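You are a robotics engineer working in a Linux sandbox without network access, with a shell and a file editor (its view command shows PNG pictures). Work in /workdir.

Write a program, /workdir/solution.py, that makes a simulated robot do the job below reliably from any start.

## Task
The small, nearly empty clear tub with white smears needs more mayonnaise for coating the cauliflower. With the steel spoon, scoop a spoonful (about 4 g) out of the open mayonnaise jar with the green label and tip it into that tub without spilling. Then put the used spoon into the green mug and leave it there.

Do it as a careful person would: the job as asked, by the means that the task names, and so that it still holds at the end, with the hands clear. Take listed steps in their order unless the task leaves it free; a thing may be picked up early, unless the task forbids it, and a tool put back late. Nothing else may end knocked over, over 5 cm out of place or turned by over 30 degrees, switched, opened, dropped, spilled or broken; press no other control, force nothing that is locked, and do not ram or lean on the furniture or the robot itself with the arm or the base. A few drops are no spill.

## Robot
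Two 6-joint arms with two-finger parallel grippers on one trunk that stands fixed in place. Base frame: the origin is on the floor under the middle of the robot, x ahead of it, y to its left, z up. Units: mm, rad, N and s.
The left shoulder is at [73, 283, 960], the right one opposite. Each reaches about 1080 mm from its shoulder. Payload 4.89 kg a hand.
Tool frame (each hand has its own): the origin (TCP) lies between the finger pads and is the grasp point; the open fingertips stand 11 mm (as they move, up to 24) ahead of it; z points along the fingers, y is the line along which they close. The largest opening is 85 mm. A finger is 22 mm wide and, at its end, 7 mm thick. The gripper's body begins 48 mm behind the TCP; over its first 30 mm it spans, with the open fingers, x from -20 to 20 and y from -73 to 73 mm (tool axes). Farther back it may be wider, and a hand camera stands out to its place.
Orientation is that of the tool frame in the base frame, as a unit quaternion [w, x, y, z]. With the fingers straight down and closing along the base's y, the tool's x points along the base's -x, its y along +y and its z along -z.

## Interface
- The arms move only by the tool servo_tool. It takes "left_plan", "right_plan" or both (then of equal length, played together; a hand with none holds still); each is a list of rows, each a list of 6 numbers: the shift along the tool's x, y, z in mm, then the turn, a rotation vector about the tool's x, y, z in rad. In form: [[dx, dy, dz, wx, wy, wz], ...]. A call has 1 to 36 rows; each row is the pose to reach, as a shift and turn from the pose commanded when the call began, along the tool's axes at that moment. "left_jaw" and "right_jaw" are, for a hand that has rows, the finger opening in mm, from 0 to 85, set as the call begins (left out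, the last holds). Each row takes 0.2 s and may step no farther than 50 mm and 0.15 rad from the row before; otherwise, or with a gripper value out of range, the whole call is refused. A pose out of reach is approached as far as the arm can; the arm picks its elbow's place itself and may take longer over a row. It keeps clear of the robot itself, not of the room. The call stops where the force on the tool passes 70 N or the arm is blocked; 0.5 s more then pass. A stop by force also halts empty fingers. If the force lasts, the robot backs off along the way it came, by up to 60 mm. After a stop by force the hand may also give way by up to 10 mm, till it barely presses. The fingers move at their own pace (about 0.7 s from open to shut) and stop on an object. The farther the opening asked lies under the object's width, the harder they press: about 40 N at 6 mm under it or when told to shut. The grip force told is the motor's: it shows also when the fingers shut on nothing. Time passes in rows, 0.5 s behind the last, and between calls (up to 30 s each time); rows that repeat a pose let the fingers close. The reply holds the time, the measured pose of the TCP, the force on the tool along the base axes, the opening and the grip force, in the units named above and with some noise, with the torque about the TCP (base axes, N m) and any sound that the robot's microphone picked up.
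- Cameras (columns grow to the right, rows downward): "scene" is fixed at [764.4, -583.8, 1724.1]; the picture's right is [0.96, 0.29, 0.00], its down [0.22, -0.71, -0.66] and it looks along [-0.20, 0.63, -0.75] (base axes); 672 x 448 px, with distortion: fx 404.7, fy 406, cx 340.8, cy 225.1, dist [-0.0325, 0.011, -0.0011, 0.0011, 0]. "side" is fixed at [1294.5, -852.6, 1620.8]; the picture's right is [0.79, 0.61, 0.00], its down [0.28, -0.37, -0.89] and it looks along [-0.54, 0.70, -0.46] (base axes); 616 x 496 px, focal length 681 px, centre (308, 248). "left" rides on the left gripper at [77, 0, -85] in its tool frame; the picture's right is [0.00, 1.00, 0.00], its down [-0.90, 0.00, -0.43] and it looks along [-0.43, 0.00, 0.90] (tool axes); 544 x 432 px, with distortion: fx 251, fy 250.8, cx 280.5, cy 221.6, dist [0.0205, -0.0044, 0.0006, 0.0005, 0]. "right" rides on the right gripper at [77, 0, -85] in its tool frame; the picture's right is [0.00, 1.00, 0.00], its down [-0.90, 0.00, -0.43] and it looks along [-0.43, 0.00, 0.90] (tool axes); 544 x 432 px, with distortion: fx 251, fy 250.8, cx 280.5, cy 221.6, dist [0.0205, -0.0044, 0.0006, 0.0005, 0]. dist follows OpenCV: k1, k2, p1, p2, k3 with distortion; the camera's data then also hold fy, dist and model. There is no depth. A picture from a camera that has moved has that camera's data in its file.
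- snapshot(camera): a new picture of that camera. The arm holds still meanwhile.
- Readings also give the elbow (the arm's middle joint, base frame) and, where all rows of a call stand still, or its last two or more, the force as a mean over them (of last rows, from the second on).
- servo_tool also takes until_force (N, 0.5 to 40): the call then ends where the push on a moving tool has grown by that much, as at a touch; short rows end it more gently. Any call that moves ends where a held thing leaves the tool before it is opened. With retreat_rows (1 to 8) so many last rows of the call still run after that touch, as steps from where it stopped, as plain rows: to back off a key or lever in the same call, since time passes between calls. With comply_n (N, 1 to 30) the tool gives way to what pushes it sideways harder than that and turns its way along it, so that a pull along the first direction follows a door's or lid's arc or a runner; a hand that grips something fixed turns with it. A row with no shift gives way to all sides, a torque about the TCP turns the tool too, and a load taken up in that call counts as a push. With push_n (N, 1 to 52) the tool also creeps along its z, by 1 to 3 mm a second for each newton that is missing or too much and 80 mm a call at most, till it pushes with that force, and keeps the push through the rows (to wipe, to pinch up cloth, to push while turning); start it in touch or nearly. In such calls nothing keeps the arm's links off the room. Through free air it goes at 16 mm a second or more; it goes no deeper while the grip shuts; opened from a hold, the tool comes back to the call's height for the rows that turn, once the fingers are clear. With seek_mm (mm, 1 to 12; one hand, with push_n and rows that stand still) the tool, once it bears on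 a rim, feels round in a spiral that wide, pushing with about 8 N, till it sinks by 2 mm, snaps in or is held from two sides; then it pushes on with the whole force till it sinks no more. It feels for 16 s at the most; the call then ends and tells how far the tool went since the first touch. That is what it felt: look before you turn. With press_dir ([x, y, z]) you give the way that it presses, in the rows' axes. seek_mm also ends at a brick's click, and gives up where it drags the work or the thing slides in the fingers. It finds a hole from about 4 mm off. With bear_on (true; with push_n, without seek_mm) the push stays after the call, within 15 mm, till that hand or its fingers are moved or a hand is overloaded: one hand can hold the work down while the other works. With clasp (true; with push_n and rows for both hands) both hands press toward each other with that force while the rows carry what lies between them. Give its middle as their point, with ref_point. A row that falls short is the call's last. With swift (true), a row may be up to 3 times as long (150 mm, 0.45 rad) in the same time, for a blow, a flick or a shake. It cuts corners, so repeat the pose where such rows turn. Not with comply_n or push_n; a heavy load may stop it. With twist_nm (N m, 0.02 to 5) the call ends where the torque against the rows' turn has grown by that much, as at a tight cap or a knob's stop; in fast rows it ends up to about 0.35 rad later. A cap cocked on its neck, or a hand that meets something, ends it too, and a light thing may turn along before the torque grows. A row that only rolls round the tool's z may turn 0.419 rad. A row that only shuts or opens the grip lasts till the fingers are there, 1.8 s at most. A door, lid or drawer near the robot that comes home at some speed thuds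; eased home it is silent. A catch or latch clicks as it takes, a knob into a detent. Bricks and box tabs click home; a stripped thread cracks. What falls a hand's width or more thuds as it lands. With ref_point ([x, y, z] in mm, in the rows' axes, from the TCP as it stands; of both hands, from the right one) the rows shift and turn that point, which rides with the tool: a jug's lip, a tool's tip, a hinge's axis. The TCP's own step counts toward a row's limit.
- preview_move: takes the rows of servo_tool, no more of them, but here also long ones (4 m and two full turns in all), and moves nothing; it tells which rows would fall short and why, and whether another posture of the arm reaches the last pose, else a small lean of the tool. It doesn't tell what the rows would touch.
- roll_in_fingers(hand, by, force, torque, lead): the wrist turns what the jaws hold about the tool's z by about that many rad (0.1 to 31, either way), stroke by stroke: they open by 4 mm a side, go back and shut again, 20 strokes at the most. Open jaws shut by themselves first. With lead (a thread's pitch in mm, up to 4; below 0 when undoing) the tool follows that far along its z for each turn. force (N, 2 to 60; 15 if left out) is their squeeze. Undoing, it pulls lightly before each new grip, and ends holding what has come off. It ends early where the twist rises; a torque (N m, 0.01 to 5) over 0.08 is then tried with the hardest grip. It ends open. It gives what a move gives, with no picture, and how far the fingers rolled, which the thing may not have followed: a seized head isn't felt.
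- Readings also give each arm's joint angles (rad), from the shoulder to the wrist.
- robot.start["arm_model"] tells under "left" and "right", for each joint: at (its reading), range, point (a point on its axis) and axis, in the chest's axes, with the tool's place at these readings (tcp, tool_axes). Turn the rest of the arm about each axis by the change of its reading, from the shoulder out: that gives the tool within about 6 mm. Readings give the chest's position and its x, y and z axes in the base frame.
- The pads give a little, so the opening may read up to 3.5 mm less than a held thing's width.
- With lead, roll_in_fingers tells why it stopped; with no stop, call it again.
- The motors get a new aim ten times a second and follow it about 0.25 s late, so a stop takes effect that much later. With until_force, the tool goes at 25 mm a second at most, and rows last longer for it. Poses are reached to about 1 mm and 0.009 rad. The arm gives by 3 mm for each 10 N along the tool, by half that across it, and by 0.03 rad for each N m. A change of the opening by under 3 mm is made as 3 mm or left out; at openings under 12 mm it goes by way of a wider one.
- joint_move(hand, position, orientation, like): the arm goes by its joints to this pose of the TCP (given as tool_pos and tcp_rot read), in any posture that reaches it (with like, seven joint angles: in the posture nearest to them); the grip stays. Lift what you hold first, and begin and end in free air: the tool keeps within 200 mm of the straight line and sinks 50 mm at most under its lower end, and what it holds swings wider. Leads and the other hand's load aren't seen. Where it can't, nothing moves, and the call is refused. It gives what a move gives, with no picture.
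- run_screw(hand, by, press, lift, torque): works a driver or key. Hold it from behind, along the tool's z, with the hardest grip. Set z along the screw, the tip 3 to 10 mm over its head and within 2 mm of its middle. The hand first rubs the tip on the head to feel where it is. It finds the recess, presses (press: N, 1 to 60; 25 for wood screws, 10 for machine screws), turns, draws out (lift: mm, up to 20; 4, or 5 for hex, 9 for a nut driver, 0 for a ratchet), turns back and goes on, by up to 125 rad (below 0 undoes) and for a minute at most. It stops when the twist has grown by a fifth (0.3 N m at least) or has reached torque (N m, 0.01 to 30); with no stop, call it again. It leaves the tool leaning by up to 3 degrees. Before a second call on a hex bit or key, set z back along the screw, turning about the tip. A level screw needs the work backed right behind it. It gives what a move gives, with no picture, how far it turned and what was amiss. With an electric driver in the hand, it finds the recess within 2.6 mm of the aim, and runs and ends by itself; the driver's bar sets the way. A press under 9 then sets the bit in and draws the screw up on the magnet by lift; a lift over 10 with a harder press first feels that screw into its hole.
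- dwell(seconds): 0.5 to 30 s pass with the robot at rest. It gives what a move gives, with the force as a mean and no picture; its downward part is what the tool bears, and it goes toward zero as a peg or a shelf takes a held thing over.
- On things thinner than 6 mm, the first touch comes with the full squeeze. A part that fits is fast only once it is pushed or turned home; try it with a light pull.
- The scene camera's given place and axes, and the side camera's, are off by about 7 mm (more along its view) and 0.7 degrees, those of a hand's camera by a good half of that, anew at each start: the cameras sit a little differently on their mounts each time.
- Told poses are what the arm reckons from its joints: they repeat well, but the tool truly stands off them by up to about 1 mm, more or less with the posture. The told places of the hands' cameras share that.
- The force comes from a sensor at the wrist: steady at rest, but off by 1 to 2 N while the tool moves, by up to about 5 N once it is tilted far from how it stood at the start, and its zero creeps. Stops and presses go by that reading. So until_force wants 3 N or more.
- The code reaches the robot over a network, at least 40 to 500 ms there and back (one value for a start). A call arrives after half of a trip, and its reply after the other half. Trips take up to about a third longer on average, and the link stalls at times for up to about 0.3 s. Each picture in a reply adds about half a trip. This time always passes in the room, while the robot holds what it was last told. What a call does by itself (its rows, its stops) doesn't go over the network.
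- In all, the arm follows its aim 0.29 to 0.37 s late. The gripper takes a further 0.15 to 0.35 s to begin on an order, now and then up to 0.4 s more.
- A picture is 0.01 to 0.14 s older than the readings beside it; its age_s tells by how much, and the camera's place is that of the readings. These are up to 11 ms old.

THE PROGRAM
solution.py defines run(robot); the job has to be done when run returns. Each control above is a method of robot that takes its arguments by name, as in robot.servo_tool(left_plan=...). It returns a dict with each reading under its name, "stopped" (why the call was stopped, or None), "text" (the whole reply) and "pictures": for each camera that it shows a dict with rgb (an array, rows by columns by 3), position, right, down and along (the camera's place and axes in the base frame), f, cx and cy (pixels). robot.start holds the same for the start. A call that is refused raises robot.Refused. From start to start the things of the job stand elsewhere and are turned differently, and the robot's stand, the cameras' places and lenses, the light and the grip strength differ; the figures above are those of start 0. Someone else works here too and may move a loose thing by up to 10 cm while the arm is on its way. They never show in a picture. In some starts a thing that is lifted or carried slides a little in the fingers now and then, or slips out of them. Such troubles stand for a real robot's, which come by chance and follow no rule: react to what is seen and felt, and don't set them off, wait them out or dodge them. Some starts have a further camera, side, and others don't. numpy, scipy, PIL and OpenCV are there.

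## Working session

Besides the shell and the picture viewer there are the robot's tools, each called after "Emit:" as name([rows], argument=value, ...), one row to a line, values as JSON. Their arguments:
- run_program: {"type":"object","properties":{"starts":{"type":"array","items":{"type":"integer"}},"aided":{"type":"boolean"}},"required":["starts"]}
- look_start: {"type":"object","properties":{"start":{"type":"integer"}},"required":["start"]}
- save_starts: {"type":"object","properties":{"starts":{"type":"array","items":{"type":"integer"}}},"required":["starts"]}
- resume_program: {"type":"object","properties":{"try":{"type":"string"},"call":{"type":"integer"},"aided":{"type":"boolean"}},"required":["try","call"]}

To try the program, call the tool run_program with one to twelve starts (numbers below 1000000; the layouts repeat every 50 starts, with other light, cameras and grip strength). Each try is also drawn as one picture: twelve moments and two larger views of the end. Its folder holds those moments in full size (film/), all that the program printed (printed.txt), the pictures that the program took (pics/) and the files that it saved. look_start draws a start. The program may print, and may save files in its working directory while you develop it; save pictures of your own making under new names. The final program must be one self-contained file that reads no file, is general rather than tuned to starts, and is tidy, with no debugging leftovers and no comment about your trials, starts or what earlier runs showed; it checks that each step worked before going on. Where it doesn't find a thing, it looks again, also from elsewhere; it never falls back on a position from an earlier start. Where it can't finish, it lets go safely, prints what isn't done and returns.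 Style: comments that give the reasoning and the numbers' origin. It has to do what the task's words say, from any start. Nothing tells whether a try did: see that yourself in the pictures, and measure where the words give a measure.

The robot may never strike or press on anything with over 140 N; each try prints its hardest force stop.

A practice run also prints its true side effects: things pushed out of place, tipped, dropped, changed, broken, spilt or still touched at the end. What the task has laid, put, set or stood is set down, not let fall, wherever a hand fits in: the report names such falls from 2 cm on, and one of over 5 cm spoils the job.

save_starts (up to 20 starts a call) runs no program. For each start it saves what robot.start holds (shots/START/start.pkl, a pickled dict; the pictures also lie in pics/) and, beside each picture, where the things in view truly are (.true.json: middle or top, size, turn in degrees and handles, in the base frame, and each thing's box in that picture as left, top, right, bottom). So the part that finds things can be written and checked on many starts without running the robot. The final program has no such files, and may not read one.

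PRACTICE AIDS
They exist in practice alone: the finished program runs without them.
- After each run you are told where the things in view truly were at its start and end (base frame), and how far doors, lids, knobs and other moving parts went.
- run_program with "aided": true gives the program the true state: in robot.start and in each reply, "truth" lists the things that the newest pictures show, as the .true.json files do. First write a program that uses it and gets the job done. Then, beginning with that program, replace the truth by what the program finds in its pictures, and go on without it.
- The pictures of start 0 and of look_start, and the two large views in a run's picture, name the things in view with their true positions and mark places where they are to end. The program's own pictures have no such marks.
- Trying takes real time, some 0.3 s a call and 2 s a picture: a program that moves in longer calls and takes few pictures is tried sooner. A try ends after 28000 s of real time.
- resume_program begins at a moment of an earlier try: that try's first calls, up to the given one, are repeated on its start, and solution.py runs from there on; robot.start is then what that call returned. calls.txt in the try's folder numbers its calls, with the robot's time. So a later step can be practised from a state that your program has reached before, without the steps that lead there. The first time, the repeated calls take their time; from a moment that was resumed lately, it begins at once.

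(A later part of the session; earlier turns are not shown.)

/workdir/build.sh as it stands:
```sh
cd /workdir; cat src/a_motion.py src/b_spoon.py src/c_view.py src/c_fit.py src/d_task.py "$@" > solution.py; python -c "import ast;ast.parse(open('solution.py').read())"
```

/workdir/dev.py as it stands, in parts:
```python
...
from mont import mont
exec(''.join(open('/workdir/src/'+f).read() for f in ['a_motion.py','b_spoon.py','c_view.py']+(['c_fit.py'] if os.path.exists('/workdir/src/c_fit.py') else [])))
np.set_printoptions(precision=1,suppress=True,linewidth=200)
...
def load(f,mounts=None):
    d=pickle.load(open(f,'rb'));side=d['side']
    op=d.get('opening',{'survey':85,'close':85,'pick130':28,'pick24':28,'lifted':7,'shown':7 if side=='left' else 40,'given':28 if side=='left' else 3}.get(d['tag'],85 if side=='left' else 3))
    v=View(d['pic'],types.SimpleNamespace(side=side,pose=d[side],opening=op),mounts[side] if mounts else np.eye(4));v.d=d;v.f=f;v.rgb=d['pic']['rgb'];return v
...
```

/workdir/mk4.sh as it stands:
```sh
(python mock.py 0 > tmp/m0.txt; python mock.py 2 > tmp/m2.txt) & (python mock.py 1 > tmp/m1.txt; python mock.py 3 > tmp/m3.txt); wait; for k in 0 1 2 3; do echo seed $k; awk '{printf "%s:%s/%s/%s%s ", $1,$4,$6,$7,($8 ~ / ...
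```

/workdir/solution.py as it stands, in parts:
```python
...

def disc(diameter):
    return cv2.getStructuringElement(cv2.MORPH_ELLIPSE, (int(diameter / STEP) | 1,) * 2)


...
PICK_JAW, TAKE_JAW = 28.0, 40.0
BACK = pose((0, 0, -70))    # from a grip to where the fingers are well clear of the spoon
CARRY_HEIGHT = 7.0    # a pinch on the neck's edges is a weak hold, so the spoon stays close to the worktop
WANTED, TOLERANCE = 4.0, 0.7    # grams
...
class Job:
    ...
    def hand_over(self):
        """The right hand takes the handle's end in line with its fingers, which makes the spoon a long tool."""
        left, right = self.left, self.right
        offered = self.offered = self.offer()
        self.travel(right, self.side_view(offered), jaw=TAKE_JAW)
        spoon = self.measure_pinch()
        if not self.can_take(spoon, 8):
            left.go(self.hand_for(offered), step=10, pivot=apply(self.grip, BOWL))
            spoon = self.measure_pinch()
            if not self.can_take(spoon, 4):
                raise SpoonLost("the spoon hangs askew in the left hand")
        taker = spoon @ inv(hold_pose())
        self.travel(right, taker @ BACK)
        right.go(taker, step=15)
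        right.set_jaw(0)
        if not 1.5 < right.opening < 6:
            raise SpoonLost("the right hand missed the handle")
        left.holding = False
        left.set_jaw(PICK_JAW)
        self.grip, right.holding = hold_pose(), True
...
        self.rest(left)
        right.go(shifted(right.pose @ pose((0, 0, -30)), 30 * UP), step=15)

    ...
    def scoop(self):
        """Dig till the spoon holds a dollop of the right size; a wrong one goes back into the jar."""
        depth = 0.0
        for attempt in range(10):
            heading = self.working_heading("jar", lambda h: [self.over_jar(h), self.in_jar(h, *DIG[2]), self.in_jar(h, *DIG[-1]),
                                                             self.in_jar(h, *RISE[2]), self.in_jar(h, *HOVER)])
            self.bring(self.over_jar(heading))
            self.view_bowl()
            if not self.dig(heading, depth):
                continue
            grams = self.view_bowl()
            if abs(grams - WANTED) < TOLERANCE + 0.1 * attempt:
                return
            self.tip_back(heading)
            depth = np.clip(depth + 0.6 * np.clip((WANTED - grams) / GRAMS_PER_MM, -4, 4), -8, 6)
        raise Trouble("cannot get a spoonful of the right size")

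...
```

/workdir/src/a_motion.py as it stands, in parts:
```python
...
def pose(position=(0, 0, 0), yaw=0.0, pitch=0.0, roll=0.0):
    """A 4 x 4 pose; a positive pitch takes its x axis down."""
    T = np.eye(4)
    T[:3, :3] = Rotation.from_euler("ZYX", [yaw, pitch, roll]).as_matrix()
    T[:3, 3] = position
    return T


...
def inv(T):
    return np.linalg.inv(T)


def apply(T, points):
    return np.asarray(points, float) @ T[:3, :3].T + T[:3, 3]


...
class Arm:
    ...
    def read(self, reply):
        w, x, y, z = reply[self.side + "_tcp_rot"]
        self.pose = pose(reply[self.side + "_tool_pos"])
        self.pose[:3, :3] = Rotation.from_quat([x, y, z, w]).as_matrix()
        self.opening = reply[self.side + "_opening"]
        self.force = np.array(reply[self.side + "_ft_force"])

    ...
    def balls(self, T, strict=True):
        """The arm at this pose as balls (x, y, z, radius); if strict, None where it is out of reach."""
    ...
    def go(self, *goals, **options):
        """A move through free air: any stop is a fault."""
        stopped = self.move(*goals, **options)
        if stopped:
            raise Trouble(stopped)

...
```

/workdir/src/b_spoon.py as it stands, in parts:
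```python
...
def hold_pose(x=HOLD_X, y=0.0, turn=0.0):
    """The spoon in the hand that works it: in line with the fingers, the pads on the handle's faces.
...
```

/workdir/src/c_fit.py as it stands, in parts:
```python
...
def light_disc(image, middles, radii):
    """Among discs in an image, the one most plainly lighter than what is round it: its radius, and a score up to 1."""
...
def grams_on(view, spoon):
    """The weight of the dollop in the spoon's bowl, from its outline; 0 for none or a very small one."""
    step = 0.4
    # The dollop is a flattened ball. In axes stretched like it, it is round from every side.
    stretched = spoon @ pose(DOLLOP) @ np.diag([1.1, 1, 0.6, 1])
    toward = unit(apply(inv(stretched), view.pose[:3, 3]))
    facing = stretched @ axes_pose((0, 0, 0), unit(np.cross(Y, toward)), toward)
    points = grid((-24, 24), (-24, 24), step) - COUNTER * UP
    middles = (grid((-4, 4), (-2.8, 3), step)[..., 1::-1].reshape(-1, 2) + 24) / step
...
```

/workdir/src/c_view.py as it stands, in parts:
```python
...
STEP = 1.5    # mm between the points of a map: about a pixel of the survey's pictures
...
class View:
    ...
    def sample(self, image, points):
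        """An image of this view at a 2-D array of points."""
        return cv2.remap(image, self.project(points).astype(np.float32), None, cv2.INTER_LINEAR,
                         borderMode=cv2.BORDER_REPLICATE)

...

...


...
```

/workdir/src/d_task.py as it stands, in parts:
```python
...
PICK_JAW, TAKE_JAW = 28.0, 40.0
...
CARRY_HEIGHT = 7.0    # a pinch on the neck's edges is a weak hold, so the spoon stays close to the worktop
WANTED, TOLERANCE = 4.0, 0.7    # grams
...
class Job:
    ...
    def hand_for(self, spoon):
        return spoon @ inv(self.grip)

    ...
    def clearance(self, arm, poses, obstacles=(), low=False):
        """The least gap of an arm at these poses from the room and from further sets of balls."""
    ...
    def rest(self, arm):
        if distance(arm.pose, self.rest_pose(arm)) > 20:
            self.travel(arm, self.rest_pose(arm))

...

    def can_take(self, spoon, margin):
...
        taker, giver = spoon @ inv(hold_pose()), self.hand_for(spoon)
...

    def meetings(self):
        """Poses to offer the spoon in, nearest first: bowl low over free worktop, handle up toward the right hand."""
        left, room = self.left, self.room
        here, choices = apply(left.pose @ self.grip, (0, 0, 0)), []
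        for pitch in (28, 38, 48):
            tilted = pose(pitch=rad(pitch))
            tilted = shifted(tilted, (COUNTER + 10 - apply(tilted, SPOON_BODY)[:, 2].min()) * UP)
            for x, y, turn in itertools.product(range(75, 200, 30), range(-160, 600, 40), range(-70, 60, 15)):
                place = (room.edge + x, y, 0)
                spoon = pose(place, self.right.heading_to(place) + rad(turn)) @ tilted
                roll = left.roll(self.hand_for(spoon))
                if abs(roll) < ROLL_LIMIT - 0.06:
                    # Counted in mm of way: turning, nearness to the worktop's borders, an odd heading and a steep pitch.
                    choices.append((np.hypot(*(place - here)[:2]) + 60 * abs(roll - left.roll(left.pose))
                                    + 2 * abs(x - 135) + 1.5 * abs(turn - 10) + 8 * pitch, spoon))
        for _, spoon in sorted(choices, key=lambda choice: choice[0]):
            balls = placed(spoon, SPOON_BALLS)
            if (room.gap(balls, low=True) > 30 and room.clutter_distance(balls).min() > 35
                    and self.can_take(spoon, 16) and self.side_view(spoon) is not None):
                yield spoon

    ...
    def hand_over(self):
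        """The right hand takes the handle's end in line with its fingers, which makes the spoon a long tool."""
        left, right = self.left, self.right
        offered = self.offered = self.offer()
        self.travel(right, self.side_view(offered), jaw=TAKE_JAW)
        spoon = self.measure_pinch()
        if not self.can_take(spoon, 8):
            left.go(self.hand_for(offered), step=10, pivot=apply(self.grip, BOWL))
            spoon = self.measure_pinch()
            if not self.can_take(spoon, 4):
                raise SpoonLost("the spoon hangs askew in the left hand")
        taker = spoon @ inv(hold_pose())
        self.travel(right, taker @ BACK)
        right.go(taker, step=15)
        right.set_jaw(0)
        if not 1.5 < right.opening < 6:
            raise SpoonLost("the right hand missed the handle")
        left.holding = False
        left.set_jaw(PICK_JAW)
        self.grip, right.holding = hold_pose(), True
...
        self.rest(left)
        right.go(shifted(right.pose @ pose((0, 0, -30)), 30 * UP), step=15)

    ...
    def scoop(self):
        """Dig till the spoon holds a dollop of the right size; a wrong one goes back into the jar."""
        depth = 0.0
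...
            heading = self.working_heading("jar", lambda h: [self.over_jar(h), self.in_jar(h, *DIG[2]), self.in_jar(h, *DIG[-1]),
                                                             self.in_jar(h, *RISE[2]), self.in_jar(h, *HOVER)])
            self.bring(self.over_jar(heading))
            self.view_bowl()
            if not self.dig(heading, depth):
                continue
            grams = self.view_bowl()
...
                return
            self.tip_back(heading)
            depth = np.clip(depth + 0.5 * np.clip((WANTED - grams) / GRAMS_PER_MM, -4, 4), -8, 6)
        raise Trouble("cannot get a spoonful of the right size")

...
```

```bash
cd /workdir; python - <<'EOF'
s=open('src/c_fit.py').read()
old=s[s.index("    radius, score = light_disc("):]
new='''    # Glints on the wet steel are a few mm wide: whatever is light and under 9 mm is taken out.
    image = cv2.morphologyEx(view.sample(view.grey, apply(facing, points)), cv2.MORPH_OPEN, disc(9, step))
    radius, score = light_disc(image, middles, np.arange(8.7, 14, 0.1) / step)
    # A dollop scores 0.65 or more, an empty bowl about 0.5. One of 4 g is 21.7 mm wide.
    return 4.0 * (2 * radius * step / 21.7) ** 3 if score > 0.6 else 0.0
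'''
s=s.replace(old,new)
open('src/c_fit.py','w').write(s)
s=open('src/c_view.py').read()
s=s.replace('''def disc(diameter):
    return cv2.getStructuringElement(cv2.MORPH_ELLIPSE, (int(diameter / STEP) | 1,) * 2)''','''def disc(diameter, step=STEP):
    return cv2.getStructuringElement(cv2.MORPH_ELLIPSE, (int(diameter / step) | 1,) * 2)''')
open('src/c_view.py','w').write(s)
s=open('src/d_task.py').read()
a=s.index('    def can_take(self');b=s.index('    def meetings')
s=s[:a]+'''    def can_take(self, spoon, margin):
        """Whether the right hand gets at the handle of the spoon that the left holds in this pose, with some mm to spare."""
        taker, giver = spoon @ inv(hold_pose()), self.hand_for(spoon)
        giving = [giver, giver @ pose((0, 0, -LET_GO - margin))]
        taking = [taker @ pose((0, 0, margin / 2)), taker @ BACK]
        return (self.clearance(self.left, giving) > margin / 2
                and self.clearance(self.right, taking, [self.left.balls(giver) + (0, 0, 0, margin)]) > margin)

'''+s[b:]
s=s.replace("BACK = pose((0, 0, -70))    # from a grip to where the fingers are well clear of the spoon\n",
"LET_GO = 40.0               # how far the fingers draw back from the neck to be clear of the spoon\nBACK = pose((0, 0, -70))    # the same for the handle's end, which lies deeper between them\n")
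s=s.replace("        left.go(left.pose @ BACK, step=20)\n        self.rest(left)","        left.go(left.pose @ pose((0, 0, -LET_GO)), step=20)\n        self.rest(left)")
s=s.replace("for attempt in range(10):","for attempt in range(16):")
s=s.replace("            if abs(grams - WANTED) < TOLERANCE + 0.1 * attempt:\n","            # Like strokes differ by a gram or more, so a good one may take several; in the end a fair one does.\n            if abs(grams - WANTED) < TOLERANCE + 0.2 * max(0, attempt - 8):\n")
s=s.replace("depth + 0.6 * np.clip(","depth + 0.5 * np.clip(")
open('src/d_task.py','w').write(s)
EOF
cat > t16.py <<'EOF'
from dev import *
import dev
cache=pickle.load(open('tmp/bowls.pk','rb'))
ld=dev.light_disc;L={}
def l2(*a):
    r=ld(*a);L[f]=(r[1],r[0]*.8);return r
dev.light_disc=l2
G={}
for f in cache:
    d=pickle.load(open(f,'rb'));G[f]=grams_on(load(f,d['mounts']),cache[f])
s=np.sort([v[0] for v in L.values()]);print(s[(s>.47)&(s<.75)].round(2).tolist())
g=[G[f] for f in G if '027_start6' in f];print(g,sum(g))
EOF
python t16.py; bash mk4.sh | grep -v "^[0-9]*:"
```

```text
[0.47, 0.48, 0.49, 0.49, 0.65, 0.7, 0.73, 0.73, 0.74]
[0.0, np.float64(3.5226605409327285), 0.0, np.float64(5.145372235123339), 0.0, np.float64(2.858156331676273), 0.0, np.float64(3.8363843425034947), 0.0, np.float64(5.0156631530077265), 0.0, np.float64(4.282917542259655)] 24.661154145503218
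seed 0
seed 1
seed 2
seed 3
```

```bash
cd /workdir && ls && cat build.sh && wc -l src/*.py && cat src/a_motion.py
```

```text
build.sh
dev.py
e1.py
e2.py
e3.py
e4.py
e5.py
e6.py
e7.py
lib0.py
mk.py
mk4.sh
mock.py
old
pics
runs
shots
solution.py
src
start0
t1.py
t10.py
t11.py
t12.py
t13.py
t14.py
t15.py
t16.py
t17.py
t2.py
t3.py
t4.py
t5.py
t6.py
t7.py
t8.py
t9.py
tmp
x1.py
x2.py
x3.py
x4.py
x5.py
cd /workdir; cat src/a_motion.py src/b_spoon.py src/c_view.py src/c_fit.py src/d_task.py "$@" > solution.py; python -c "import ast;ast.parse(open('solution.py').read())"
  238 src/a_motion.py
   59 src/b_spoon.py
  246 src/c_fit.py
  150 src/c_view.py
  610 src/d_task.py
   54 src/z_dev.py
 1357 total
import contextlib
import itertools

import cv2
import numpy as np
from scipy import fft, ndimage, optimize
from scipy.spatial.transform import Rotation

rad = np.radians
X, Y, UP = np.eye(3)

# Sizes of the things, in mm.
COUNTER = 900.0                      # height of the worktop
JAR_RIM, JAR_MOUTH = 1026.0, 33.0    # height and middle radius of the glass lip
MAYO_TOP, MAYO_RADIUS = 998.0, 32.0  # the mayonnaise as it shows through the mouth
TUB_RIM, TUB_FLOOR = 940.0, 903.0
MUG_RIM, MUG_RADIUS, MUG_FLOOR = 995.0, 37.5, 907.0
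# Radius and top of an upright cylinder round each thing; the mug's includes its handle.
KEEP_OUT = {"jar": (42.0, JAR_RIM), "tub": (84.0, TUB_RIM), "mug": (78.0, MUG_RIM)}


class Trouble(Exception):
    """A step cannot be carried out."""


class SpoonLost(Trouble):
    """The spoon has left the fingers."""


# --------------------------------------------------------------------------- poses

def unit(v):
    return v / np.linalg.norm(v, axis=-1, keepdims=True)


def level(heading):
    """The horizontal unit vector with this heading."""
    return np.array([np.cos(heading), np.sin(heading), 0.0])


def pose(position=(0, 0, 0), yaw=0.0, pitch=0.0, roll=0.0):
    """A 4 x 4 pose; a positive pitch takes its x axis down."""
    T = np.eye(4)
    T[:3, :3] = Rotation.from_euler("ZYX", [yaw, pitch, roll]).as_matrix()
    T[:3, 3] = position
    return T


def axes_pose(position, x, z):
    T = np.eye(4)
    T[:3] = np.column_stack([x, np.cross(z, x), z, position])
    return T


def inv(T):
    return np.linalg.inv(T)


def apply(T, points):
    return np.asarray(points, float) @ T[:3, :3].T + T[:3, 3]


def shifted(T, shift):
    """The pose moved along the base axes."""
    return pose(shift) @ T


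def between(A, B, t, pivot=(0, 0, 0)):
    """The pose part way from A to B, with the pivot (tool axes) on a straight line."""
    turn = Rotation.from_matrix(A[:3, :3].T @ B[:3, :3]).as_rotvec()
    T = np.eye(4)
    T[:3, :3] = A[:3, :3] @ Rotation.from_rotvec(t * turn).as_matrix()
    T[:3, 3] = (1 - t) * apply(A, pivot) + t * apply(B, pivot) - T[:3, :3] @ pivot
    return T


def row_to(A, B):
    """B as a row of servo_tool for a call that begins at A."""
    D = inv(A) @ B
    return np.r_[D[:3, 3], Rotation.from_matrix(D[:3, :3]).as_rotvec()]


def hand_down(position, heading, lean=0.0):
    """Fingers down, the camera's side toward the heading; a lean swings the fingers that way."""
    return pose(position, heading, -lean, np.pi)


def heading_of(T):
    return np.arctan2(T[1, 0], T[0, 0])


def distance(A, B):
    return np.linalg.norm(A[:3, 3] - B[:3, 3])


def placed(T, balls):
    """Balls (x, y, z, radius) that ride with a pose, in the base frame."""
    return np.c_[apply(T, balls[:, :3]), balls[:, 3]]


def gap(a, b):
    """The least distance between two sets of balls."""
    return (np.linalg.norm(a[:, None, :3] - b[None, :, :3], axis=2) - a[:, None, 3] - b[None, :, 3]).min()


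CAMERA_AT = np.array([77.0, 0.0, -85.0])
CAMERA_ALONG = np.array([-0.4316, 0.0, 0.9021])
CAMERA_TILT = rad(25.6)


def looking_at(target, away, heading, slant):
    """The hand pose whose camera sees the target along a heading, slanted from straight down."""
    T = hand_down((0, 0, 0), heading + np.pi, CAMERA_TILT - slant)
    return shifted(T, target - apply(T, CAMERA_AT + away * CAMERA_ALONG))


# --------------------------------------------------------------------------- arms

# Link lengths and joint ranges as robot.start["arm_model"] gives them.
UPPER_ARM, FOREARM, WRIST_ASIDE, WRIST_LINK, WRIST_TO_TCP = 425.0, 392.0, 134.0, 100.0, 242.0
ROLL_LIMIT = 3.03
FINGERTIP = 24.0    # how far the nearly shut fingers stand ahead of the TCP
# The gripper as balls (x, y, z, radius) in tool axes, with the fingers about 30 mm apart.
HAND_BALLS = np.array(
    [[0, s * y, z, r] for s in (-1, 1) for y, z, r in
     ((20, 12, 12), (22, -6, 12), (32, -26, 18), (42, -48, 20), (50, -70, 21))]
    + [[0, 0, -z, r] for z, r in ((85, 40), (120, 42), (160, 46), (200, 52), (260, 56))]
    + [[82, 0, -100, 24], [55, 0, -115, 18], [-42, 0, -104, 28]], float)


class Arm:
    """One arm in its elbow-up posture, the one that servo_tool keeps."""

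    def __init__(self, robot, side):
        self.robot, self.side = robot, side
        self.mirror = 1 if side == "right" else -1
        self.base = np.add(robot.start["chest position"], robot.start["arm_model"][side]["point"][0])
        self.holding = False
        self.read(robot.start)

    def read(self, reply):
        w, x, y, z = reply[self.side + "_tcp_rot"]
        self.pose = pose(reply[self.side + "_tool_pos"])
        self.pose[:3, :3] = Rotation.from_quat([x, y, z, w]).as_matrix()
        self.opening = reply[self.side + "_opening"]
        self.force = np.array(reply[self.side + "_ft_force"])

    def heading_to(self, point):
        return np.arctan2(point[1] - self.base[1], point[0] - self.base[0])

    def wrist(self, T):
        """The wrist's centre, the axis of shoulder and elbow, and the way of the wrist's link."""
        centre = T[:3, 3] - WRIST_TO_TCP * T[:3, 2]
        aside = self.mirror * WRIST_ASIDE / max(np.hypot(*(centre - self.base)[:2]), WRIST_ASIDE)
        across = level(self.heading_to(centre) - np.arcsin(aside) + np.pi / 2)
        return centre, across, unit(np.cross(T[:3, 2], across))

    def roll(self, T):
        """The last joint's angle at this pose, about the tool's z."""
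        link = self.wrist(T)[2]
        return np.arctan2(link @ T[:3, 1], -link @ T[:3, 0])

    def balls(self, T, strict=True):
        """The arm at this pose as balls (x, y, z, radius); if strict, None where it is out of reach."""
        centre, across, link = self.wrist(T)
        aside = self.mirror * WRIST_ASIDE * across
        corner = centre - WRIST_LINK * link
        span = corner - aside - self.base
        length = np.linalg.norm(span)
        # Stay off the stretched elbow, the wrist's singular pose and the last joint's ends.
        if strict and not (230 < length < UPPER_ARM + FOREARM - 8 and abs(T[:3, 2] @ across) < 0.95
                           and abs(self.roll(T)) < ROLL_LIMIT):
            return None
        along = (length ** 2 + UPPER_ARM ** 2 - FOREARM ** 2) / (2 * length)
        elbow = (self.base + along * span / length
                 + np.sqrt(max(0, UPPER_ARM ** 2 - along ** 2)) * np.cross(span / length, across))
        # The radii are some 25 mm over the housings' own, for their corners and caps.
        links = ((self.base + aside, elbow + aside, 8, 75), (elbow + aside, elbow, 3, 80), (elbow, corner - aside, 9, 72),
                 (corner - aside, corner, 5, 62), (corner - 10 * link, centre, 4, 58))
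        return np.vstack([np.c_[np.linspace(a, b, n), np.full(n, r)] for a, b, n, r in links]
                         + [placed(T, HAND_BALLS)])

    def line(self, start, goal, pivot=(0, 0, 0)):
        """A function of 0..1 along the straight way between two poses.

        Where the shortest turn would run the last joint into its end, the hand rolls the
        long way round.
        """
        rolls = [self.roll(between(start, goal, t, pivot)) for t in np.linspace(0, 1, 13)]
        if np.abs(rolls).max() < ROLL_LIMIT and np.abs(np.diff(rolls)).max() < np.pi:
            return lambda t: between(start, goal, t, pivot)
        first, last = start @ pose(yaw=-rolls[0]), goal @ pose(yaw=-rolls[-1])

        def unwinding(t):
            T = between(first, last, t)
            return T @ pose(yaw=(1 - t) * rolls[0] + t * rolls[-1] - self.roll(T))
        return unwinding

    def move(self, *goals, step=40.0, pivot=(0, 0, 0), **options):
        """Go through the poses, step mm a row at most. Gives why the move was stopped, or None."""
        poses, start = [], self.pose
        for goal in goals:
            way = self.line(start, goal, pivot)
            marks = [way(t) for t in np.linspace(0, 1, 9)]
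            parts = np.array([row_to(a, b) for a, b in zip(marks, marks[1:])])
            # A turn of 1 rad counts like 330 mm, as in the limits of a row.
            size = 8 * max(np.linalg.norm(parts[:, :3], axis=1).max(),
                           min(330, 5.5 * step + 110) * np.linalg.norm(parts[:, 3:], axis=1).max())
            count = max(1, int(np.ceil(size / step)))
            poses += [way(k / count) for k in range(1, count + 1)]
            start = goal
        poses.append(start)    # a row at rest, so that the next picture is of a still hand
        for k in range(0, len(poses), 36):
            stopped = self.play([row_to(self.pose, T).tolist() for T in poses[k:k + 36]], **options)
            if stopped:
                return stopped
        return None

    def play(self, rows, jaw=None, **options):
        options[self.side + "_plan"] = rows
        if jaw is not None:
            options[self.side + "_jaw"] = float(jaw)
        reply = self.robot.servo_tool(**options)
        self.read(reply)
        # The handle is 2 mm thick at the least; empty fingers read 0.
        if self.holding and (self.opening < 0.6 or "left the tool" in (reply["stopped"] or "")):
            self.holding = False
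            raise SpoonLost("the spoon slipped out of the %s hand" % self.side)
        return reply["stopped"]

    def go(self, *goals, **options):
        """A move through free air: any stop is a fault."""
        stopped = self.move(*goals, **options)
        if stopped:
            raise Trouble(stopped)

    def set_jaw(self, opening):
        self.play([[0.0] * 6] * 5, jaw=opening)
```

```bash
cd /workdir && cat src/b_spoon.py src/c_view.py
```

```text
# --------------------------------------------------------------------------- the spoon

# The spoon's own axes: the origin is on the worktop under its middle as it lies bowl up,
# x runs to the tip. Along x: the height of its edge and half its width.
SPOON_X = [-94.5, -93.5, -90, -80, -70, -60, -50, -40, -30, -20, -10, 0, 10, 20, 27, 32, 35,
           40, 45, 50, 55, 60, 65, 70, 75, 80, 85, 90, 93, 94, 94.5]
SPOON_Z = [2, 1.9, 1.6, 1, 1.3, 2.3, 3.6, 5.5, 7.6, 9.8, 12, 13.8, 15.5, 16.6, 16.5, 15, 14.3,
           13.7, 13.2, 13, 13, 13, 13, 13, 13, 13, 13, 13, 13, 13, 13]
SPOON_HALF = [0, 2.5, 4.6, 5.4, 5.4, 5.3, 5, 4.5, 4, 3.5, 3, 2.6, 2.4, 2.5, 3.1, 4.3, 7,
              12.6, 15.9, 18.1, 19.3, 19.8, 19.6, 18.8, 17.5, 15.6, 13, 9.2, 6.3, 4.5, 0]
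BOWL = np.array([63.0, 0.0, 13.0])   # the middle of the bowl's rim
TIP = np.array([94.5, 0.0, 13.0])
DOLLOP = np.array([80.5, 0.0, 12.0])    # a scooped dollop lies toward the tip
BOWL_HALF_LENGTH, BOWL_DEPTH = 31.5, 13.0


def spoon_point(x, across):
    """Points of the spoon's surface; across runs from -1 to 1 over its width."""
    hollow = np.clip(1 - ((x - BOWL[0]) / BOWL_HALF_LENGTH) ** 2, 0, 1) * (1 - across ** 2)
    return np.stack(np.broadcast_arrays(
        x, across * np.interp(x, SPOON_X, SPOON_HALF),
        np.interp(x, SPOON_X, SPOON_Z) - BOWL_DEPTH * hollow ** 0.75), axis=-1)


SPOON_BODY = spoon_point(np.linspace(-94.5, 94.5, 96)[:, None], np.linspace(-1, 1, 7)).reshape(-1, 3)
SPOON_BALLS = np.array([[x, 0, 8, 10] for x in range(-85, 40, 20)] + [[50, 0, 12, 19], [76, 0, 12, 19]], float)


def spoon_with(point, place, heading, pitch, roll=0.0):
    """The spoon's pose that has one of its points at a place."""
    return pose(place, heading, pitch, roll) @ pose(np.negative(point))


def centring_offset(pitch, height):
    """How far ahead of the jar's axis the bowl must be for the spoon to stay farthest from the glass."""
    body = apply(spoon_with(BOWL, (0, 0, min(height, -5)), 0, pitch), SPOON_BODY)
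    body = body[body[:, 2] < 3]
    offsets = np.arange(-15, 20, 0.25)
    return offsets[np.hypot(body[:, 0] + offsets[:, None], body[:, 1]).max(axis=1).argmin()]


NECK = spoon_point(16.0, 0.0)    # the first hand pinches here, where the spoon arches off the worktop and balances
HOLD_X = -70.0    # the second hand's pads cover the flat end of the handle


def hold_pose(x=HOLD_X, y=0.0, turn=0.0):
    """The spoon in the hand that works it: in line with the fingers, the pads on the handle's faces.

    The pads then carry the load by shape, and leave only the TCP's place on the handle and a turn
    between them open. They lie along the piece of handle that they cover, bent by 1.5 degrees.
    """
    xs = np.clip(np.linspace(x - 13.5, x + FINGERTIP, 20), -93, 0)
    zs = np.interp(xs, SPOON_X, SPOON_Z)
    slope = (zs[-1] - zs[0]) / (xs[-1] - xs[0])
    flat = zs - slope * (xs - x)
    return inv(pose((x, y, (flat.max() + flat.min()) / 2), pitch=-slope - rad(1.5))
               @ pose(yaw=turn) @ axes_pose((0, 0, 0), -Y, X))


# --------------------------------------------------------------------------- pictures

STEP = 1.5    # mm between the points of a map: about a pixel of the survey's pictures


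def blur(image, sigma):
    return cv2.GaussianBlur(image, (0, 0), sigma)


def grid(x_range, y_range, step=STEP):
    """Points of the worktop's plane, x down the rows and y along them."""
    x, y = np.meshgrid(np.arange(*x_range, step), np.arange(*y_range, step), indexing="ij")
    return np.dstack([x, y, np.full(x.shape, COUNTER)])


def edge_field(colour, sigma=0.0):
    """The edges of an image as complex numbers: twice the angle of their run, and a size of 0 to 1."""
    across, down = (cv2.Sobel(colour, -1, dx, 1 - dx, scale=1 / 8) for dx in (1, 0))
    field = -(across ** 2 - down ** 2 + 2j * across * down).mean(axis=2)
    size = np.sqrt(np.abs(field)) + 1e-6
    # Steps of the granite's own strength, 4 % a pixel, count half; glints count little more.
    field /= size * (size + 0.04)
    field = np.dstack([field.real, field.imag]).astype(np.float32)
    return blur(field, sigma) if sigma else field


class View:
    """A picture of a hand's camera, and the means to lay the room over it."""

    def __init__(self, picture, arm, mount):
        self.side, self.hand, self.opening = arm.side, arm.pose, arm.opening
        self.told = axes_pose(picture["position"], unit(np.array(picture["right"])), unit(np.array(picture["along"])))
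        self.pose = self.told @ mount
        self.focal = np.array([picture["f"], picture.get("fy", picture["f"])])
        self.centre = np.array([picture["cx"], picture["cy"]])
        self.dist = picture.get("dist", np.zeros(5))
        # On a log scale an edge is as strong in shade as in light; 20 keeps the grain of black down.
        self.colour = np.log(np.asarray(picture["rgb"], np.float32) + 20)
        self.grey = self.colour.mean(axis=2)
        self.edges = edge_field(self.colour)

    def project(self, points):
        local = (points - self.pose[:3, 3]) @ self.pose[:3, :3]
        x, y = np.moveaxis(np.clip(local[..., :2] / np.maximum(local[..., 2:], 1), -2, 2), -1, 0)
        k1, k2, p1, p2, k3 = self.dist
        r = x * x + y * y
        gain = 1 + r * (k1 + r * (k2 + r * k3))
        return self.centre + self.focal * np.stack([x * gain + 2 * p1 * x * y + p2 * (r + 2 * x * x),
                                                    y * gain + 2 * p2 * x * y + p1 * (r + 2 * y * y)], axis=-1)

    def shows(self, points):
        """Which points lie in the picture and not behind the hand's own fingers or palm."""
        pixels = self.project(points)
        shown = ((pixels > 2) & (pixels < np.subtract(self.grey.shape[::-1], 3))).all(axis=-1)
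        eye = apply(inv(self.hand), self.pose[:3, 3])
        ray = apply(inv(self.hand), points) - eye
        for side in (11, -11):   # the two sides of the fingers, which are 22 mm wide
            part = (side - eye[0]) / np.minimum(ray[..., 0], -1e-3)
            hit = eye + ray * part[..., None]
            finger = (hit[..., 2] < FINGERTIP + 2) & (np.abs(hit[..., 1]) > self.opening / 2 - 3)
            shown &= (part > 1) | ~(finger | (hit[..., 2] < -38))
        return shown

    def sample(self, image, points):
        """An image of this view at a 2-D array of points."""
        return cv2.remap(image, self.project(points).astype(np.float32), None, cv2.INTER_LINEAR,
                         borderMode=cv2.BORDER_REPLICATE)

    def speckle(self, points):
        """The fine texture at a grid of points, zero where they don't show."""
        flat = self.sample(self.grey, points)
        return (blur(flat, 0.8) - blur(flat, 3)) * self.shows(points)


def calibrate(views, area):
    """How each camera truly sits on its hand, as a correction of its told pose.

    The granite's speckle is the target. Laid on the worktop's plane, a patch of it has to fall
    on the same place from every view; the corrections are those that bring that about.
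    """
    half, search = 14, 9
    flats = [view.speckle(area) for view in views]
    whole = [ndimage.minimum_filter(flat != 0, 2 * (half + search) + 1, mode="constant") for flat in flats]
    matches = []
    for a, b in itertools.combinations(range(len(views)), 2):
        found = []
        for i, j in np.argwhere((whole[a] & whole[b])[::half, ::half]) * half:
            reach = half + search
            fit = cv2.matchTemplate(flats[b][i - reach:i + reach + 1, j - reach:j + reach + 1],
                                    flats[a][i - half:i + half + 1, j - half:j + half + 1], cv2.TM_CCOEFF_NORMED)
            _, best, _, (col, row) = cv2.minMaxLoc(fit)
            # Speckle gives one sharp peak; an edge gives a ridge.
            if best > 0.55 and 0 < min(row, col) and max(row, col) < 2 * search and (fit > best - 0.25).sum() < 14:
                peak = [k - search + (lo - hi) / (2 * (lo + hi - 2 * best)) for k, lo, hi in
                        ((row, fit[row - 1, col], fit[row + 1, col]), (col, fit[row, col - 1], fit[row, col + 1]))]
                found.append([area[i, j], area[i, j] + STEP * np.r_[peak, 0]])
        if found:
            found = np.array(found)
            matches.append([(views[k], apply(inv(views[k].pose), found[:, n])) for n, k in enumerate((a, b))])

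    def mounts(v):
        # The unknowns count in the mounts' usual errors: 3 mm and 0.006 rad.
        return {side: pose(3 * w[:3], *0.006 * w[3:]) for side, w in (("left", v[:6]), ("right", v[6:]))}

    def on_worktop(view, rays, mount):
        camera = view.told @ mount[view.side]
        rays = rays @ camera[:3, :3].T
        return camera[:2, 3] + rays[:, :2] * (COUNTER - camera[2, 3]) / rays[:, 2:]

    def misfit(v):
        mount = mounts(v)
        return np.concatenate([(on_worktop(*a, mount) - on_worktop(*b, mount)).ravel() for a, b in matches] + [v / 2])

    v = np.zeros(12)
    for scale in (3.0, 0.5):
        v = optimize.least_squares(misfit, v, loss="cauchy", f_scale=scale).x
    return mounts(v)


def level_edges(views, plane):
    """The mean of the views' edge fields on a level grid."""
    edges, shown = np.zeros(plane.shape[:2] + (2,), np.float32), 0.5
    for view in views:
        mask = view.shows(plane)
        if mask.any():
            edges += edge_field(view.sample(view.colour, plane), 1) * mask[..., None]
            shown += mask
    return edges @ (1, 1j) / shown


def disc(diameter, step=STEP):
    return cv2.getStructuringElement(cv2.MORPH_ELLIPSE, (int(diameter / step) | 1,) * 2)


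def bare_worktop(views, area):
    """Which points of a grid are bare granite: two views agree on the speckle there, and no edge runs by."""
    # Limiting the contrast keeps one strong edge from passing for speckle.
    flats = [np.tanh(view.speckle(area) / 0.03) for view in views]
    powers = [blur(flat * flat, 3) + 0.08 for flat in flats]
    best = np.zeros(area.shape[:2], np.float32)
    for a, b in itertools.combinations(range(len(views)), 2):
        best = np.maximum(best, blur(flats[a] * flats[b], 3) / np.sqrt(powers[a] * powers[b]))
    lines = np.abs(ndimage.gaussian_filter(level_edges(views, area), 2))
    patches, count = ndimage.label(cv2.morphologyEx(np.uint8((blur(best, 1.5) > 0.6) & (lines < 0.36)), cv2.MORPH_OPEN, disc(25)))
    if not count:
        raise Trouble("the worktop is not in view")
    sizes = np.bincount(patches.ravel())
    return np.uint8((patches > 0) & (sizes[patches] > 0.15 * sizes[1:].max()))
```

```bash
cd /workdir && cat src/c_fit.py
```

```text
# --------------------------------------------------------------------------- outlines

def curve(points):
    """A line of points as short pieces: their middles, and points 1 mm along from these."""
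    middles = (points[1:] + points[:-1]) / 2
    return np.stack([middles, middles + unit(np.diff(points, axis=0))], axis=1)


def ring(radius, height, squareness=2.0, count=48):
    """A level circle, or with more squareness a rounded square."""
    turn = np.linspace(0, 2 * np.pi, count + 1)
    reach = radius / (np.abs(np.cos(turn)) ** squareness + np.abs(np.sin(turn)) ** squareness) ** (1 / squareness)
    return curve(np.c_[reach * np.cos(turn), reach * np.sin(turn), np.full(count + 1, height - COUNTER)])


def spoon_outline(first=-94.5):
    """The spoon's edge from a place along it to the tip."""
    # The ends have short pieces, and so more say: they alone fix the place along the spoon.
    x = np.r_[-94.5, -94.2, -93.8, -93, -92, np.arange(-90, 33, 3.5), np.arange(34, 93, 2.0), 93, 94, 94.25, 94.5]
    return np.vstack([curve(spoon_point(x[x >= first], side)) for side in (-1.0, 1.0)])


def agreement(views, outline, poses, blurring=0.0):
    """For each pose and piece of an outline, how well an edge runs along it in the views that show it."""
    pieces = np.einsum("kij,nmj->knmi", poses[:, :3, :3], outline) + poses[:, None, None, :3, 3]
    middle = pieces[len(pieces) // 2, :, 0]
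    total, weight = 0.0, 1e-6
    for view in views:
        shown = view.shows(middle)
        if shown.any():
            pixels = view.project(pieces).astype(np.float32)
            run = unit(pixels[:, :, 1] - pixels[:, :, 0] + 1e-6)
            sigma = blurring * view.focal[0] / np.linalg.norm(middle.mean(axis=0) - view.pose[:3, 3])
            edges = cv2.remap(blur(view.edges, max(sigma, 0.5)), np.ascontiguousarray(pixels[:, :, 0]), None, cv2.INTER_LINEAR)
            along = edges[..., 0] * (run[..., 0] ** 2 - run[..., 1] ** 2) + edges[..., 1] * 2 * run[..., 0] * run[..., 1]
            total, weight = total + along * shown, weight + shown.sum()
    return total / weight + np.zeros(pieces.shape[:2])


def fit(views, outline, guess, spread, pivot=(0, 0, 0)):
    """The pose near a guess that lays an outline best on the edges of the views, and its score.

    spread is the doubt about the guess: mm along its axes and degrees about them, through the pivot.
    Clouds of poses are scored, each drawn round the best of the one before.
    """
    random = np.random.default_rng(0)
    spread = np.multiply(spread, [1, 1, 1, rad(1), rad(1), rad(1)])
    lever = np.r_[1, 1, 1, np.abs(outline[:, 0] - pivot).max(axis=0)[[1, 0, 0]]]
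    cloud = random.normal(size=(900, 6))

    def poses(cloud):
        T = np.tile(np.eye(4), (len(cloud), 1, 1))
        T[:, :3, :3] = Rotation.from_rotvec(cloud[:, 3:] * spread[3:]).as_matrix()
        T[:, :3, 3] = cloud[:, :3] * spread[:3]
        return guess @ pose(pivot) @ T @ pose(np.negative(pivot))
    for _ in range(10):
        cloud[len(cloud) // 2] = cloud.mean(axis=0)
        coarseness = (cloud.std(axis=0) * spread * lever)[[0, 1, 5]].mean()
        scores = agreement(views, outline, poses(cloud), min(coarseness / 3, 2)).sum(axis=1)
        # A slight pull toward the guess settles what the pictures leave open.
        best = cloud[np.argsort(0.002 * (cloud ** 2).sum(axis=1) - scores)[:30]]
        cloud = random.multivariate_normal(best.mean(axis=0), 1.5 * np.cov(best.T), 250)
    found = poses(best.mean(axis=0, keepdims=True))
    return found[0], agreement(views, outline, found).sum()


def best_fit(views, outline, guesses, spread, pivot=(0, 0, 0)):
    return max((fit(views, outline, guess, spread, pivot) for guess in guesses), key=lambda found: found[1])


def search(views, outline, area, turns, count, within=1.0):
    """The likeliest poses of an outline that stands anywhere on a grid of the worktop.

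    Each view is laid on a level plane at the height of the outline's parts, where sliding the
    outline about is a correlation. Edges count only within a mask, if one is given.
    """
    size = [fft.next_fast_len(n + int(100 / STEP)) for n in area.shape[:2]]
    heights = np.round(outline[:, 0, 2] / 6)
    layers = []
    for height in np.unique(heights):
        pieces = outline[heights == height]
        edges = level_edges(views, area + pieces[:, 0, 2].mean() * UP)
        layers.append((pieces, fft.fft2(np.complex64(edges * within), size)))
    best, best_turn = np.full(area.shape[:2], -np.inf), np.zeros(area.shape[:2])
    for turn in turns:
        spectrum = 0
        for pieces, edges in layers:
            pieces = apply(pose(yaw=turn), pieces)
            kernel = np.zeros(size, np.complex64)
            np.add.at(kernel, tuple(np.round(pieces[:, 0, :2] / STEP).astype(int).T),
                      ((pieces[:, 1] - pieces[:, 0]) @ (1j, 1, 0)) ** 2)
            spectrum += edges * fft.fft2(kernel).conj()
        score = fft.ifft2(spectrum).real[:area.shape[0], :area.shape[1]]
        best_turn[score > best] = turn
        best = np.maximum(best, score)
    poses = []
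    for _ in range(count):
        at = np.unravel_index(best.argmax(), best.shape)
        poses.append(pose(area[at], best_turn[at]))
        best[np.linalg.norm(area - area[at], axis=2) < 25] = -np.inf
    return poses


# --------------------------------------------------------------------------- the things

# The circles that show from above: on the jar the shoulder, the cream disc in the neck and two
# lines of the lip; both edges of the tub's flange; both edges of the mug's white rim.
RIMS = {"jar": np.vstack([ring(41.0, 990), ring(28.8, 1006.5), ring(33.0, 1015), ring(31.0, 1025)]),
        "tub": np.vstack([ring(75.2, 938, 2.8), ring(67.0, 938, 2.8)]),
        "mug": np.vstack([ring(39.0, 994), ring(36.0, 994)])}
# An outline in its place scores 0.4 to 0.7, one on bare granite under 0.2.
LEAST_SCORE = {"jar": 0.33, "tub": 0.3, "mug": 0.48, "spoon": 0.3}
SPOON_OUTLINE = spoon_outline()


def has_its_colour(views, name, place):
    """The mug's wall is green, and the jar's mouth lighter than the granite."""
    found = []
    for view in views:
        toward = unit((view.pose[:3, 3] - place) * (1, 1, 0))
        point = {"mug": place + 38 * toward + 60 * UP, "jar": place + 105 * UP, "tub": place}[name]
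        if view.shows(point[None])[0]:
            red, green, blue = view.sample(blur(view.colour, 2), point[None, None])[0, 0]
            found.append({"mug": green - max(red, blue) > 0.15, "jar": red > np.median(view.grey) + 0.2, "tub": True}[name])
    return any(found)


def fit_rim(views, name, guess):
    """The pose of the jar, the tub or the mug if the views show it near the guess, else None."""
    found, score = fit(views, RIMS[name], guess, (3, 3, 0, 0, 0, 4 * (name == "tub")))
    return found if score > LEAST_SCORE[name] and has_its_colour(views, name, found[:3, 3]) else None


def fit_lying_spoon(views, guess):
    """The spoon's pose if the views show it on the worktop near the guess, else None."""
    found, _ = fit(views, SPOON_OUTLINE, pose(np.r_[guess[:2, 3], COUNTER], heading_of(guess)), (3, 3, 0, 0, 0, 2))
    # Its round bowl lets it rest rolled by some 14 degrees to either side.
    rolled = [found @ pose((0, 0, 9), roll=roll) @ pose((0, 0, -9)) for roll in rad([-14, 0, 14])]
    found, score = best_fit(views, SPOON_OUTLINE, rolled, (1.5, 1.5, 1, 2, 0.4, 1), pivot=(0, 0, 9))
    return found if score > LEAST_SCORE["spoon"] else None


class Room:
    """What is known of the worktop: where it is free, and what stands on it."""

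    def __init__(self):
        self.area = grid((460, 1060), (-640, 760))
        self.things = {}
        # Till the survey is in, the whole area counts as worktop.
        self.edge, self.back = self.area[0, 0, 0], self.area[-1, 0, 0]
        self.free = np.ones(self.area.shape[:2], bool)
        self.to_clutter = np.full(self.free.shape, np.inf)

    def map_worktop(self, views):
        bare = bare_worktop(views, self.area)
        x = self.area[:, 0, 0]
        wide = x[bare[:, np.abs(self.area[0, :, 1]) < 450].mean(axis=1) > 0.4]
        if len(wide) * STEP < 100:
            raise Trouble("the worktop is not in view")
        self.edge, self.back = wide.min(), wide.max()
        # Closing the gaps adds what the things hide; the board stands out 25 mm from the rest behind.
        self.free = (ndimage.binary_fill_holes(cv2.morphologyEx(bare, cv2.MORPH_CLOSE, disc(90)))
                     | ((x > self.edge) & (x < self.back - 30))[:, None])
        self.to_clutter = STEP * ndimage.distance_transform_edt(self.free | (x < self.back - 60)[:, None])

    def place(self, name):
        return self.things[name][:3, 3]

    def window(self, around):
        """The part of the maps that holds a thing moved by up to 100 mm from a place; all, for None."""
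        if around is None:
            return np.s_[:, :]
        i, j = (around - self.area[0, 0])[:2] / STEP
        return tuple(slice(max(0, int(k - 220 / STEP)), int(k + 220 / STEP)) for k in (i, j))

    def find(self, views, name, around=None):
        """Look for the jar, the tub or the mug on the free strip, and note where it stands."""
        area = self.area[self.window(around)]
        strip = (area[..., 0] > self.edge - 40) & (area[..., 0] < self.back + 10)
        for guess in search(views, RIMS[name], area, rad(np.arange(0, 90, 10)) if name == "tub" else [0.0], 3, strip):
            if all(np.linalg.norm(guess[:3, 3] - self.place(other)) > 50 for other in self.things if other != name):
                found = fit_rim(views, name, guess)
                if found is not None:
                    self.things[name] = found
                    return True
        return False

    def find_spoon(self, views, around=None):
        """The pose of the lying spoon, or None."""
        window = self.window(around)
        # A straight border matches the handle, but not the pieces of the bowl that run aslant.
        aslant = SPOON_OUTLINE[np.abs(SPOON_OUTLINE[:, 1, 1] - SPOON_OUTLINE[:, 0, 1]) > 0.4]
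        for guess in search(views, SPOON_OUTLINE, self.area[window], rad(np.arange(0, 360, 4)), 4, self.free[window]):
            found = fit_lying_spoon(views, guess)
            if found is not None and agreement(views, aslant, found[None]).sum() > 0.15:
                return found
        return None

    def clutter_distance(self, points):
        """How far points are from the things at the back of the worktop, seen from above."""
        cells = np.clip((points[:, :2] - self.area[0, 0, :2]) / STEP, 0, np.subtract(self.free.shape, 1))
        return self.to_clutter[tuple(cells.astype(int).T)]

    def gap(self, balls, low=False):
        """How far balls stay from everything in the room; for a low hand, from the three things alone."""
        x, z = balls[:, 0], balls[:, 2]
        beyond = [(np.hypot(*(balls[:, :2] - self.place(name)[:2]).T) - KEEP_OUT[name][0], z - KEEP_OUT[name][1])
                  for name in self.things]
        if not low:
            # The worktop, the low things at its back, and the bottles and the tripod behind those.
            beyond += [(self.edge - x, z - COUNTER), (self.clutter_distance(balls), z - COUNTER - 60),
                       (self.back + 110 - x, z - COUNTER - 450)]
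        return min((np.hypot(np.maximum(aside, 0), np.maximum(above, 0)) - balls[:, 3]).min() for aside, above in beyond)


# --------------------------------------------------------------------------- the dollop

def light_disc(image, middles, radii):
    """Among discs in an image, the one most plainly lighter than what is round it: its radius, and a score up to 1."""
    slopes = np.dstack([cv2.Sobel(blur(image, 1.2), -1, dx, 1 - dx, scale=1 / 8) for dx in (1, 0)])
    turn = np.linspace(0, 2 * np.pi, 40, endpoint=False)
    out = np.c_[np.cos(turn), np.sin(turn)]

    def score(radius):
        inward = -(cv2.remap(slopes, np.float32(middles[:, None] + out * radius), None, cv2.INTER_LINEAR) * out).sum(axis=2)
        # Any clear step counts alike, so that a glint cannot outweigh a whole faint edge.
        return (inward / (np.abs(inward) + 0.01)).mean(axis=1).max()
    return max(((radius, score(radius)) for radius in radii), key=lambda found: found[1])


def grams_on(view, spoon):
    """The weight of the dollop in the spoon's bowl, from its outline; 0 for none or a very small one."""
    step = 0.4
    # The dollop is a flattened ball. In axes stretched like it, it is round from every side.
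    stretched = spoon @ pose(DOLLOP) @ np.diag([1.1, 1, 0.6, 1])
    toward = unit(apply(inv(stretched), view.pose[:3, 3]))
    facing = stretched @ axes_pose((0, 0, 0), unit(np.cross(Y, toward)), toward)
    points = grid((-24, 24), (-24, 24), step) - COUNTER * UP
    middles = (grid((-4, 4), (-2.8, 3), step)[..., 1::-1].reshape(-1, 2) + 24) / step
    # Glints on the wet steel are a few mm wide: whatever is light and under 9 mm is taken out.
    image = cv2.morphologyEx(view.sample(view.grey, apply(facing, points)), cv2.MORPH_OPEN, disc(9, step))
    radius, score = light_disc(image, middles, np.arange(8.7, 14, 0.1) / step)
    # A dollop scores 0.65 or more, an empty bowl about 0.5. One of 4 g is 21.7 mm wide.
    return 4.0 * (2 * radius * step / 21.7) ** 3 if score > 0.6 else 0.0
```

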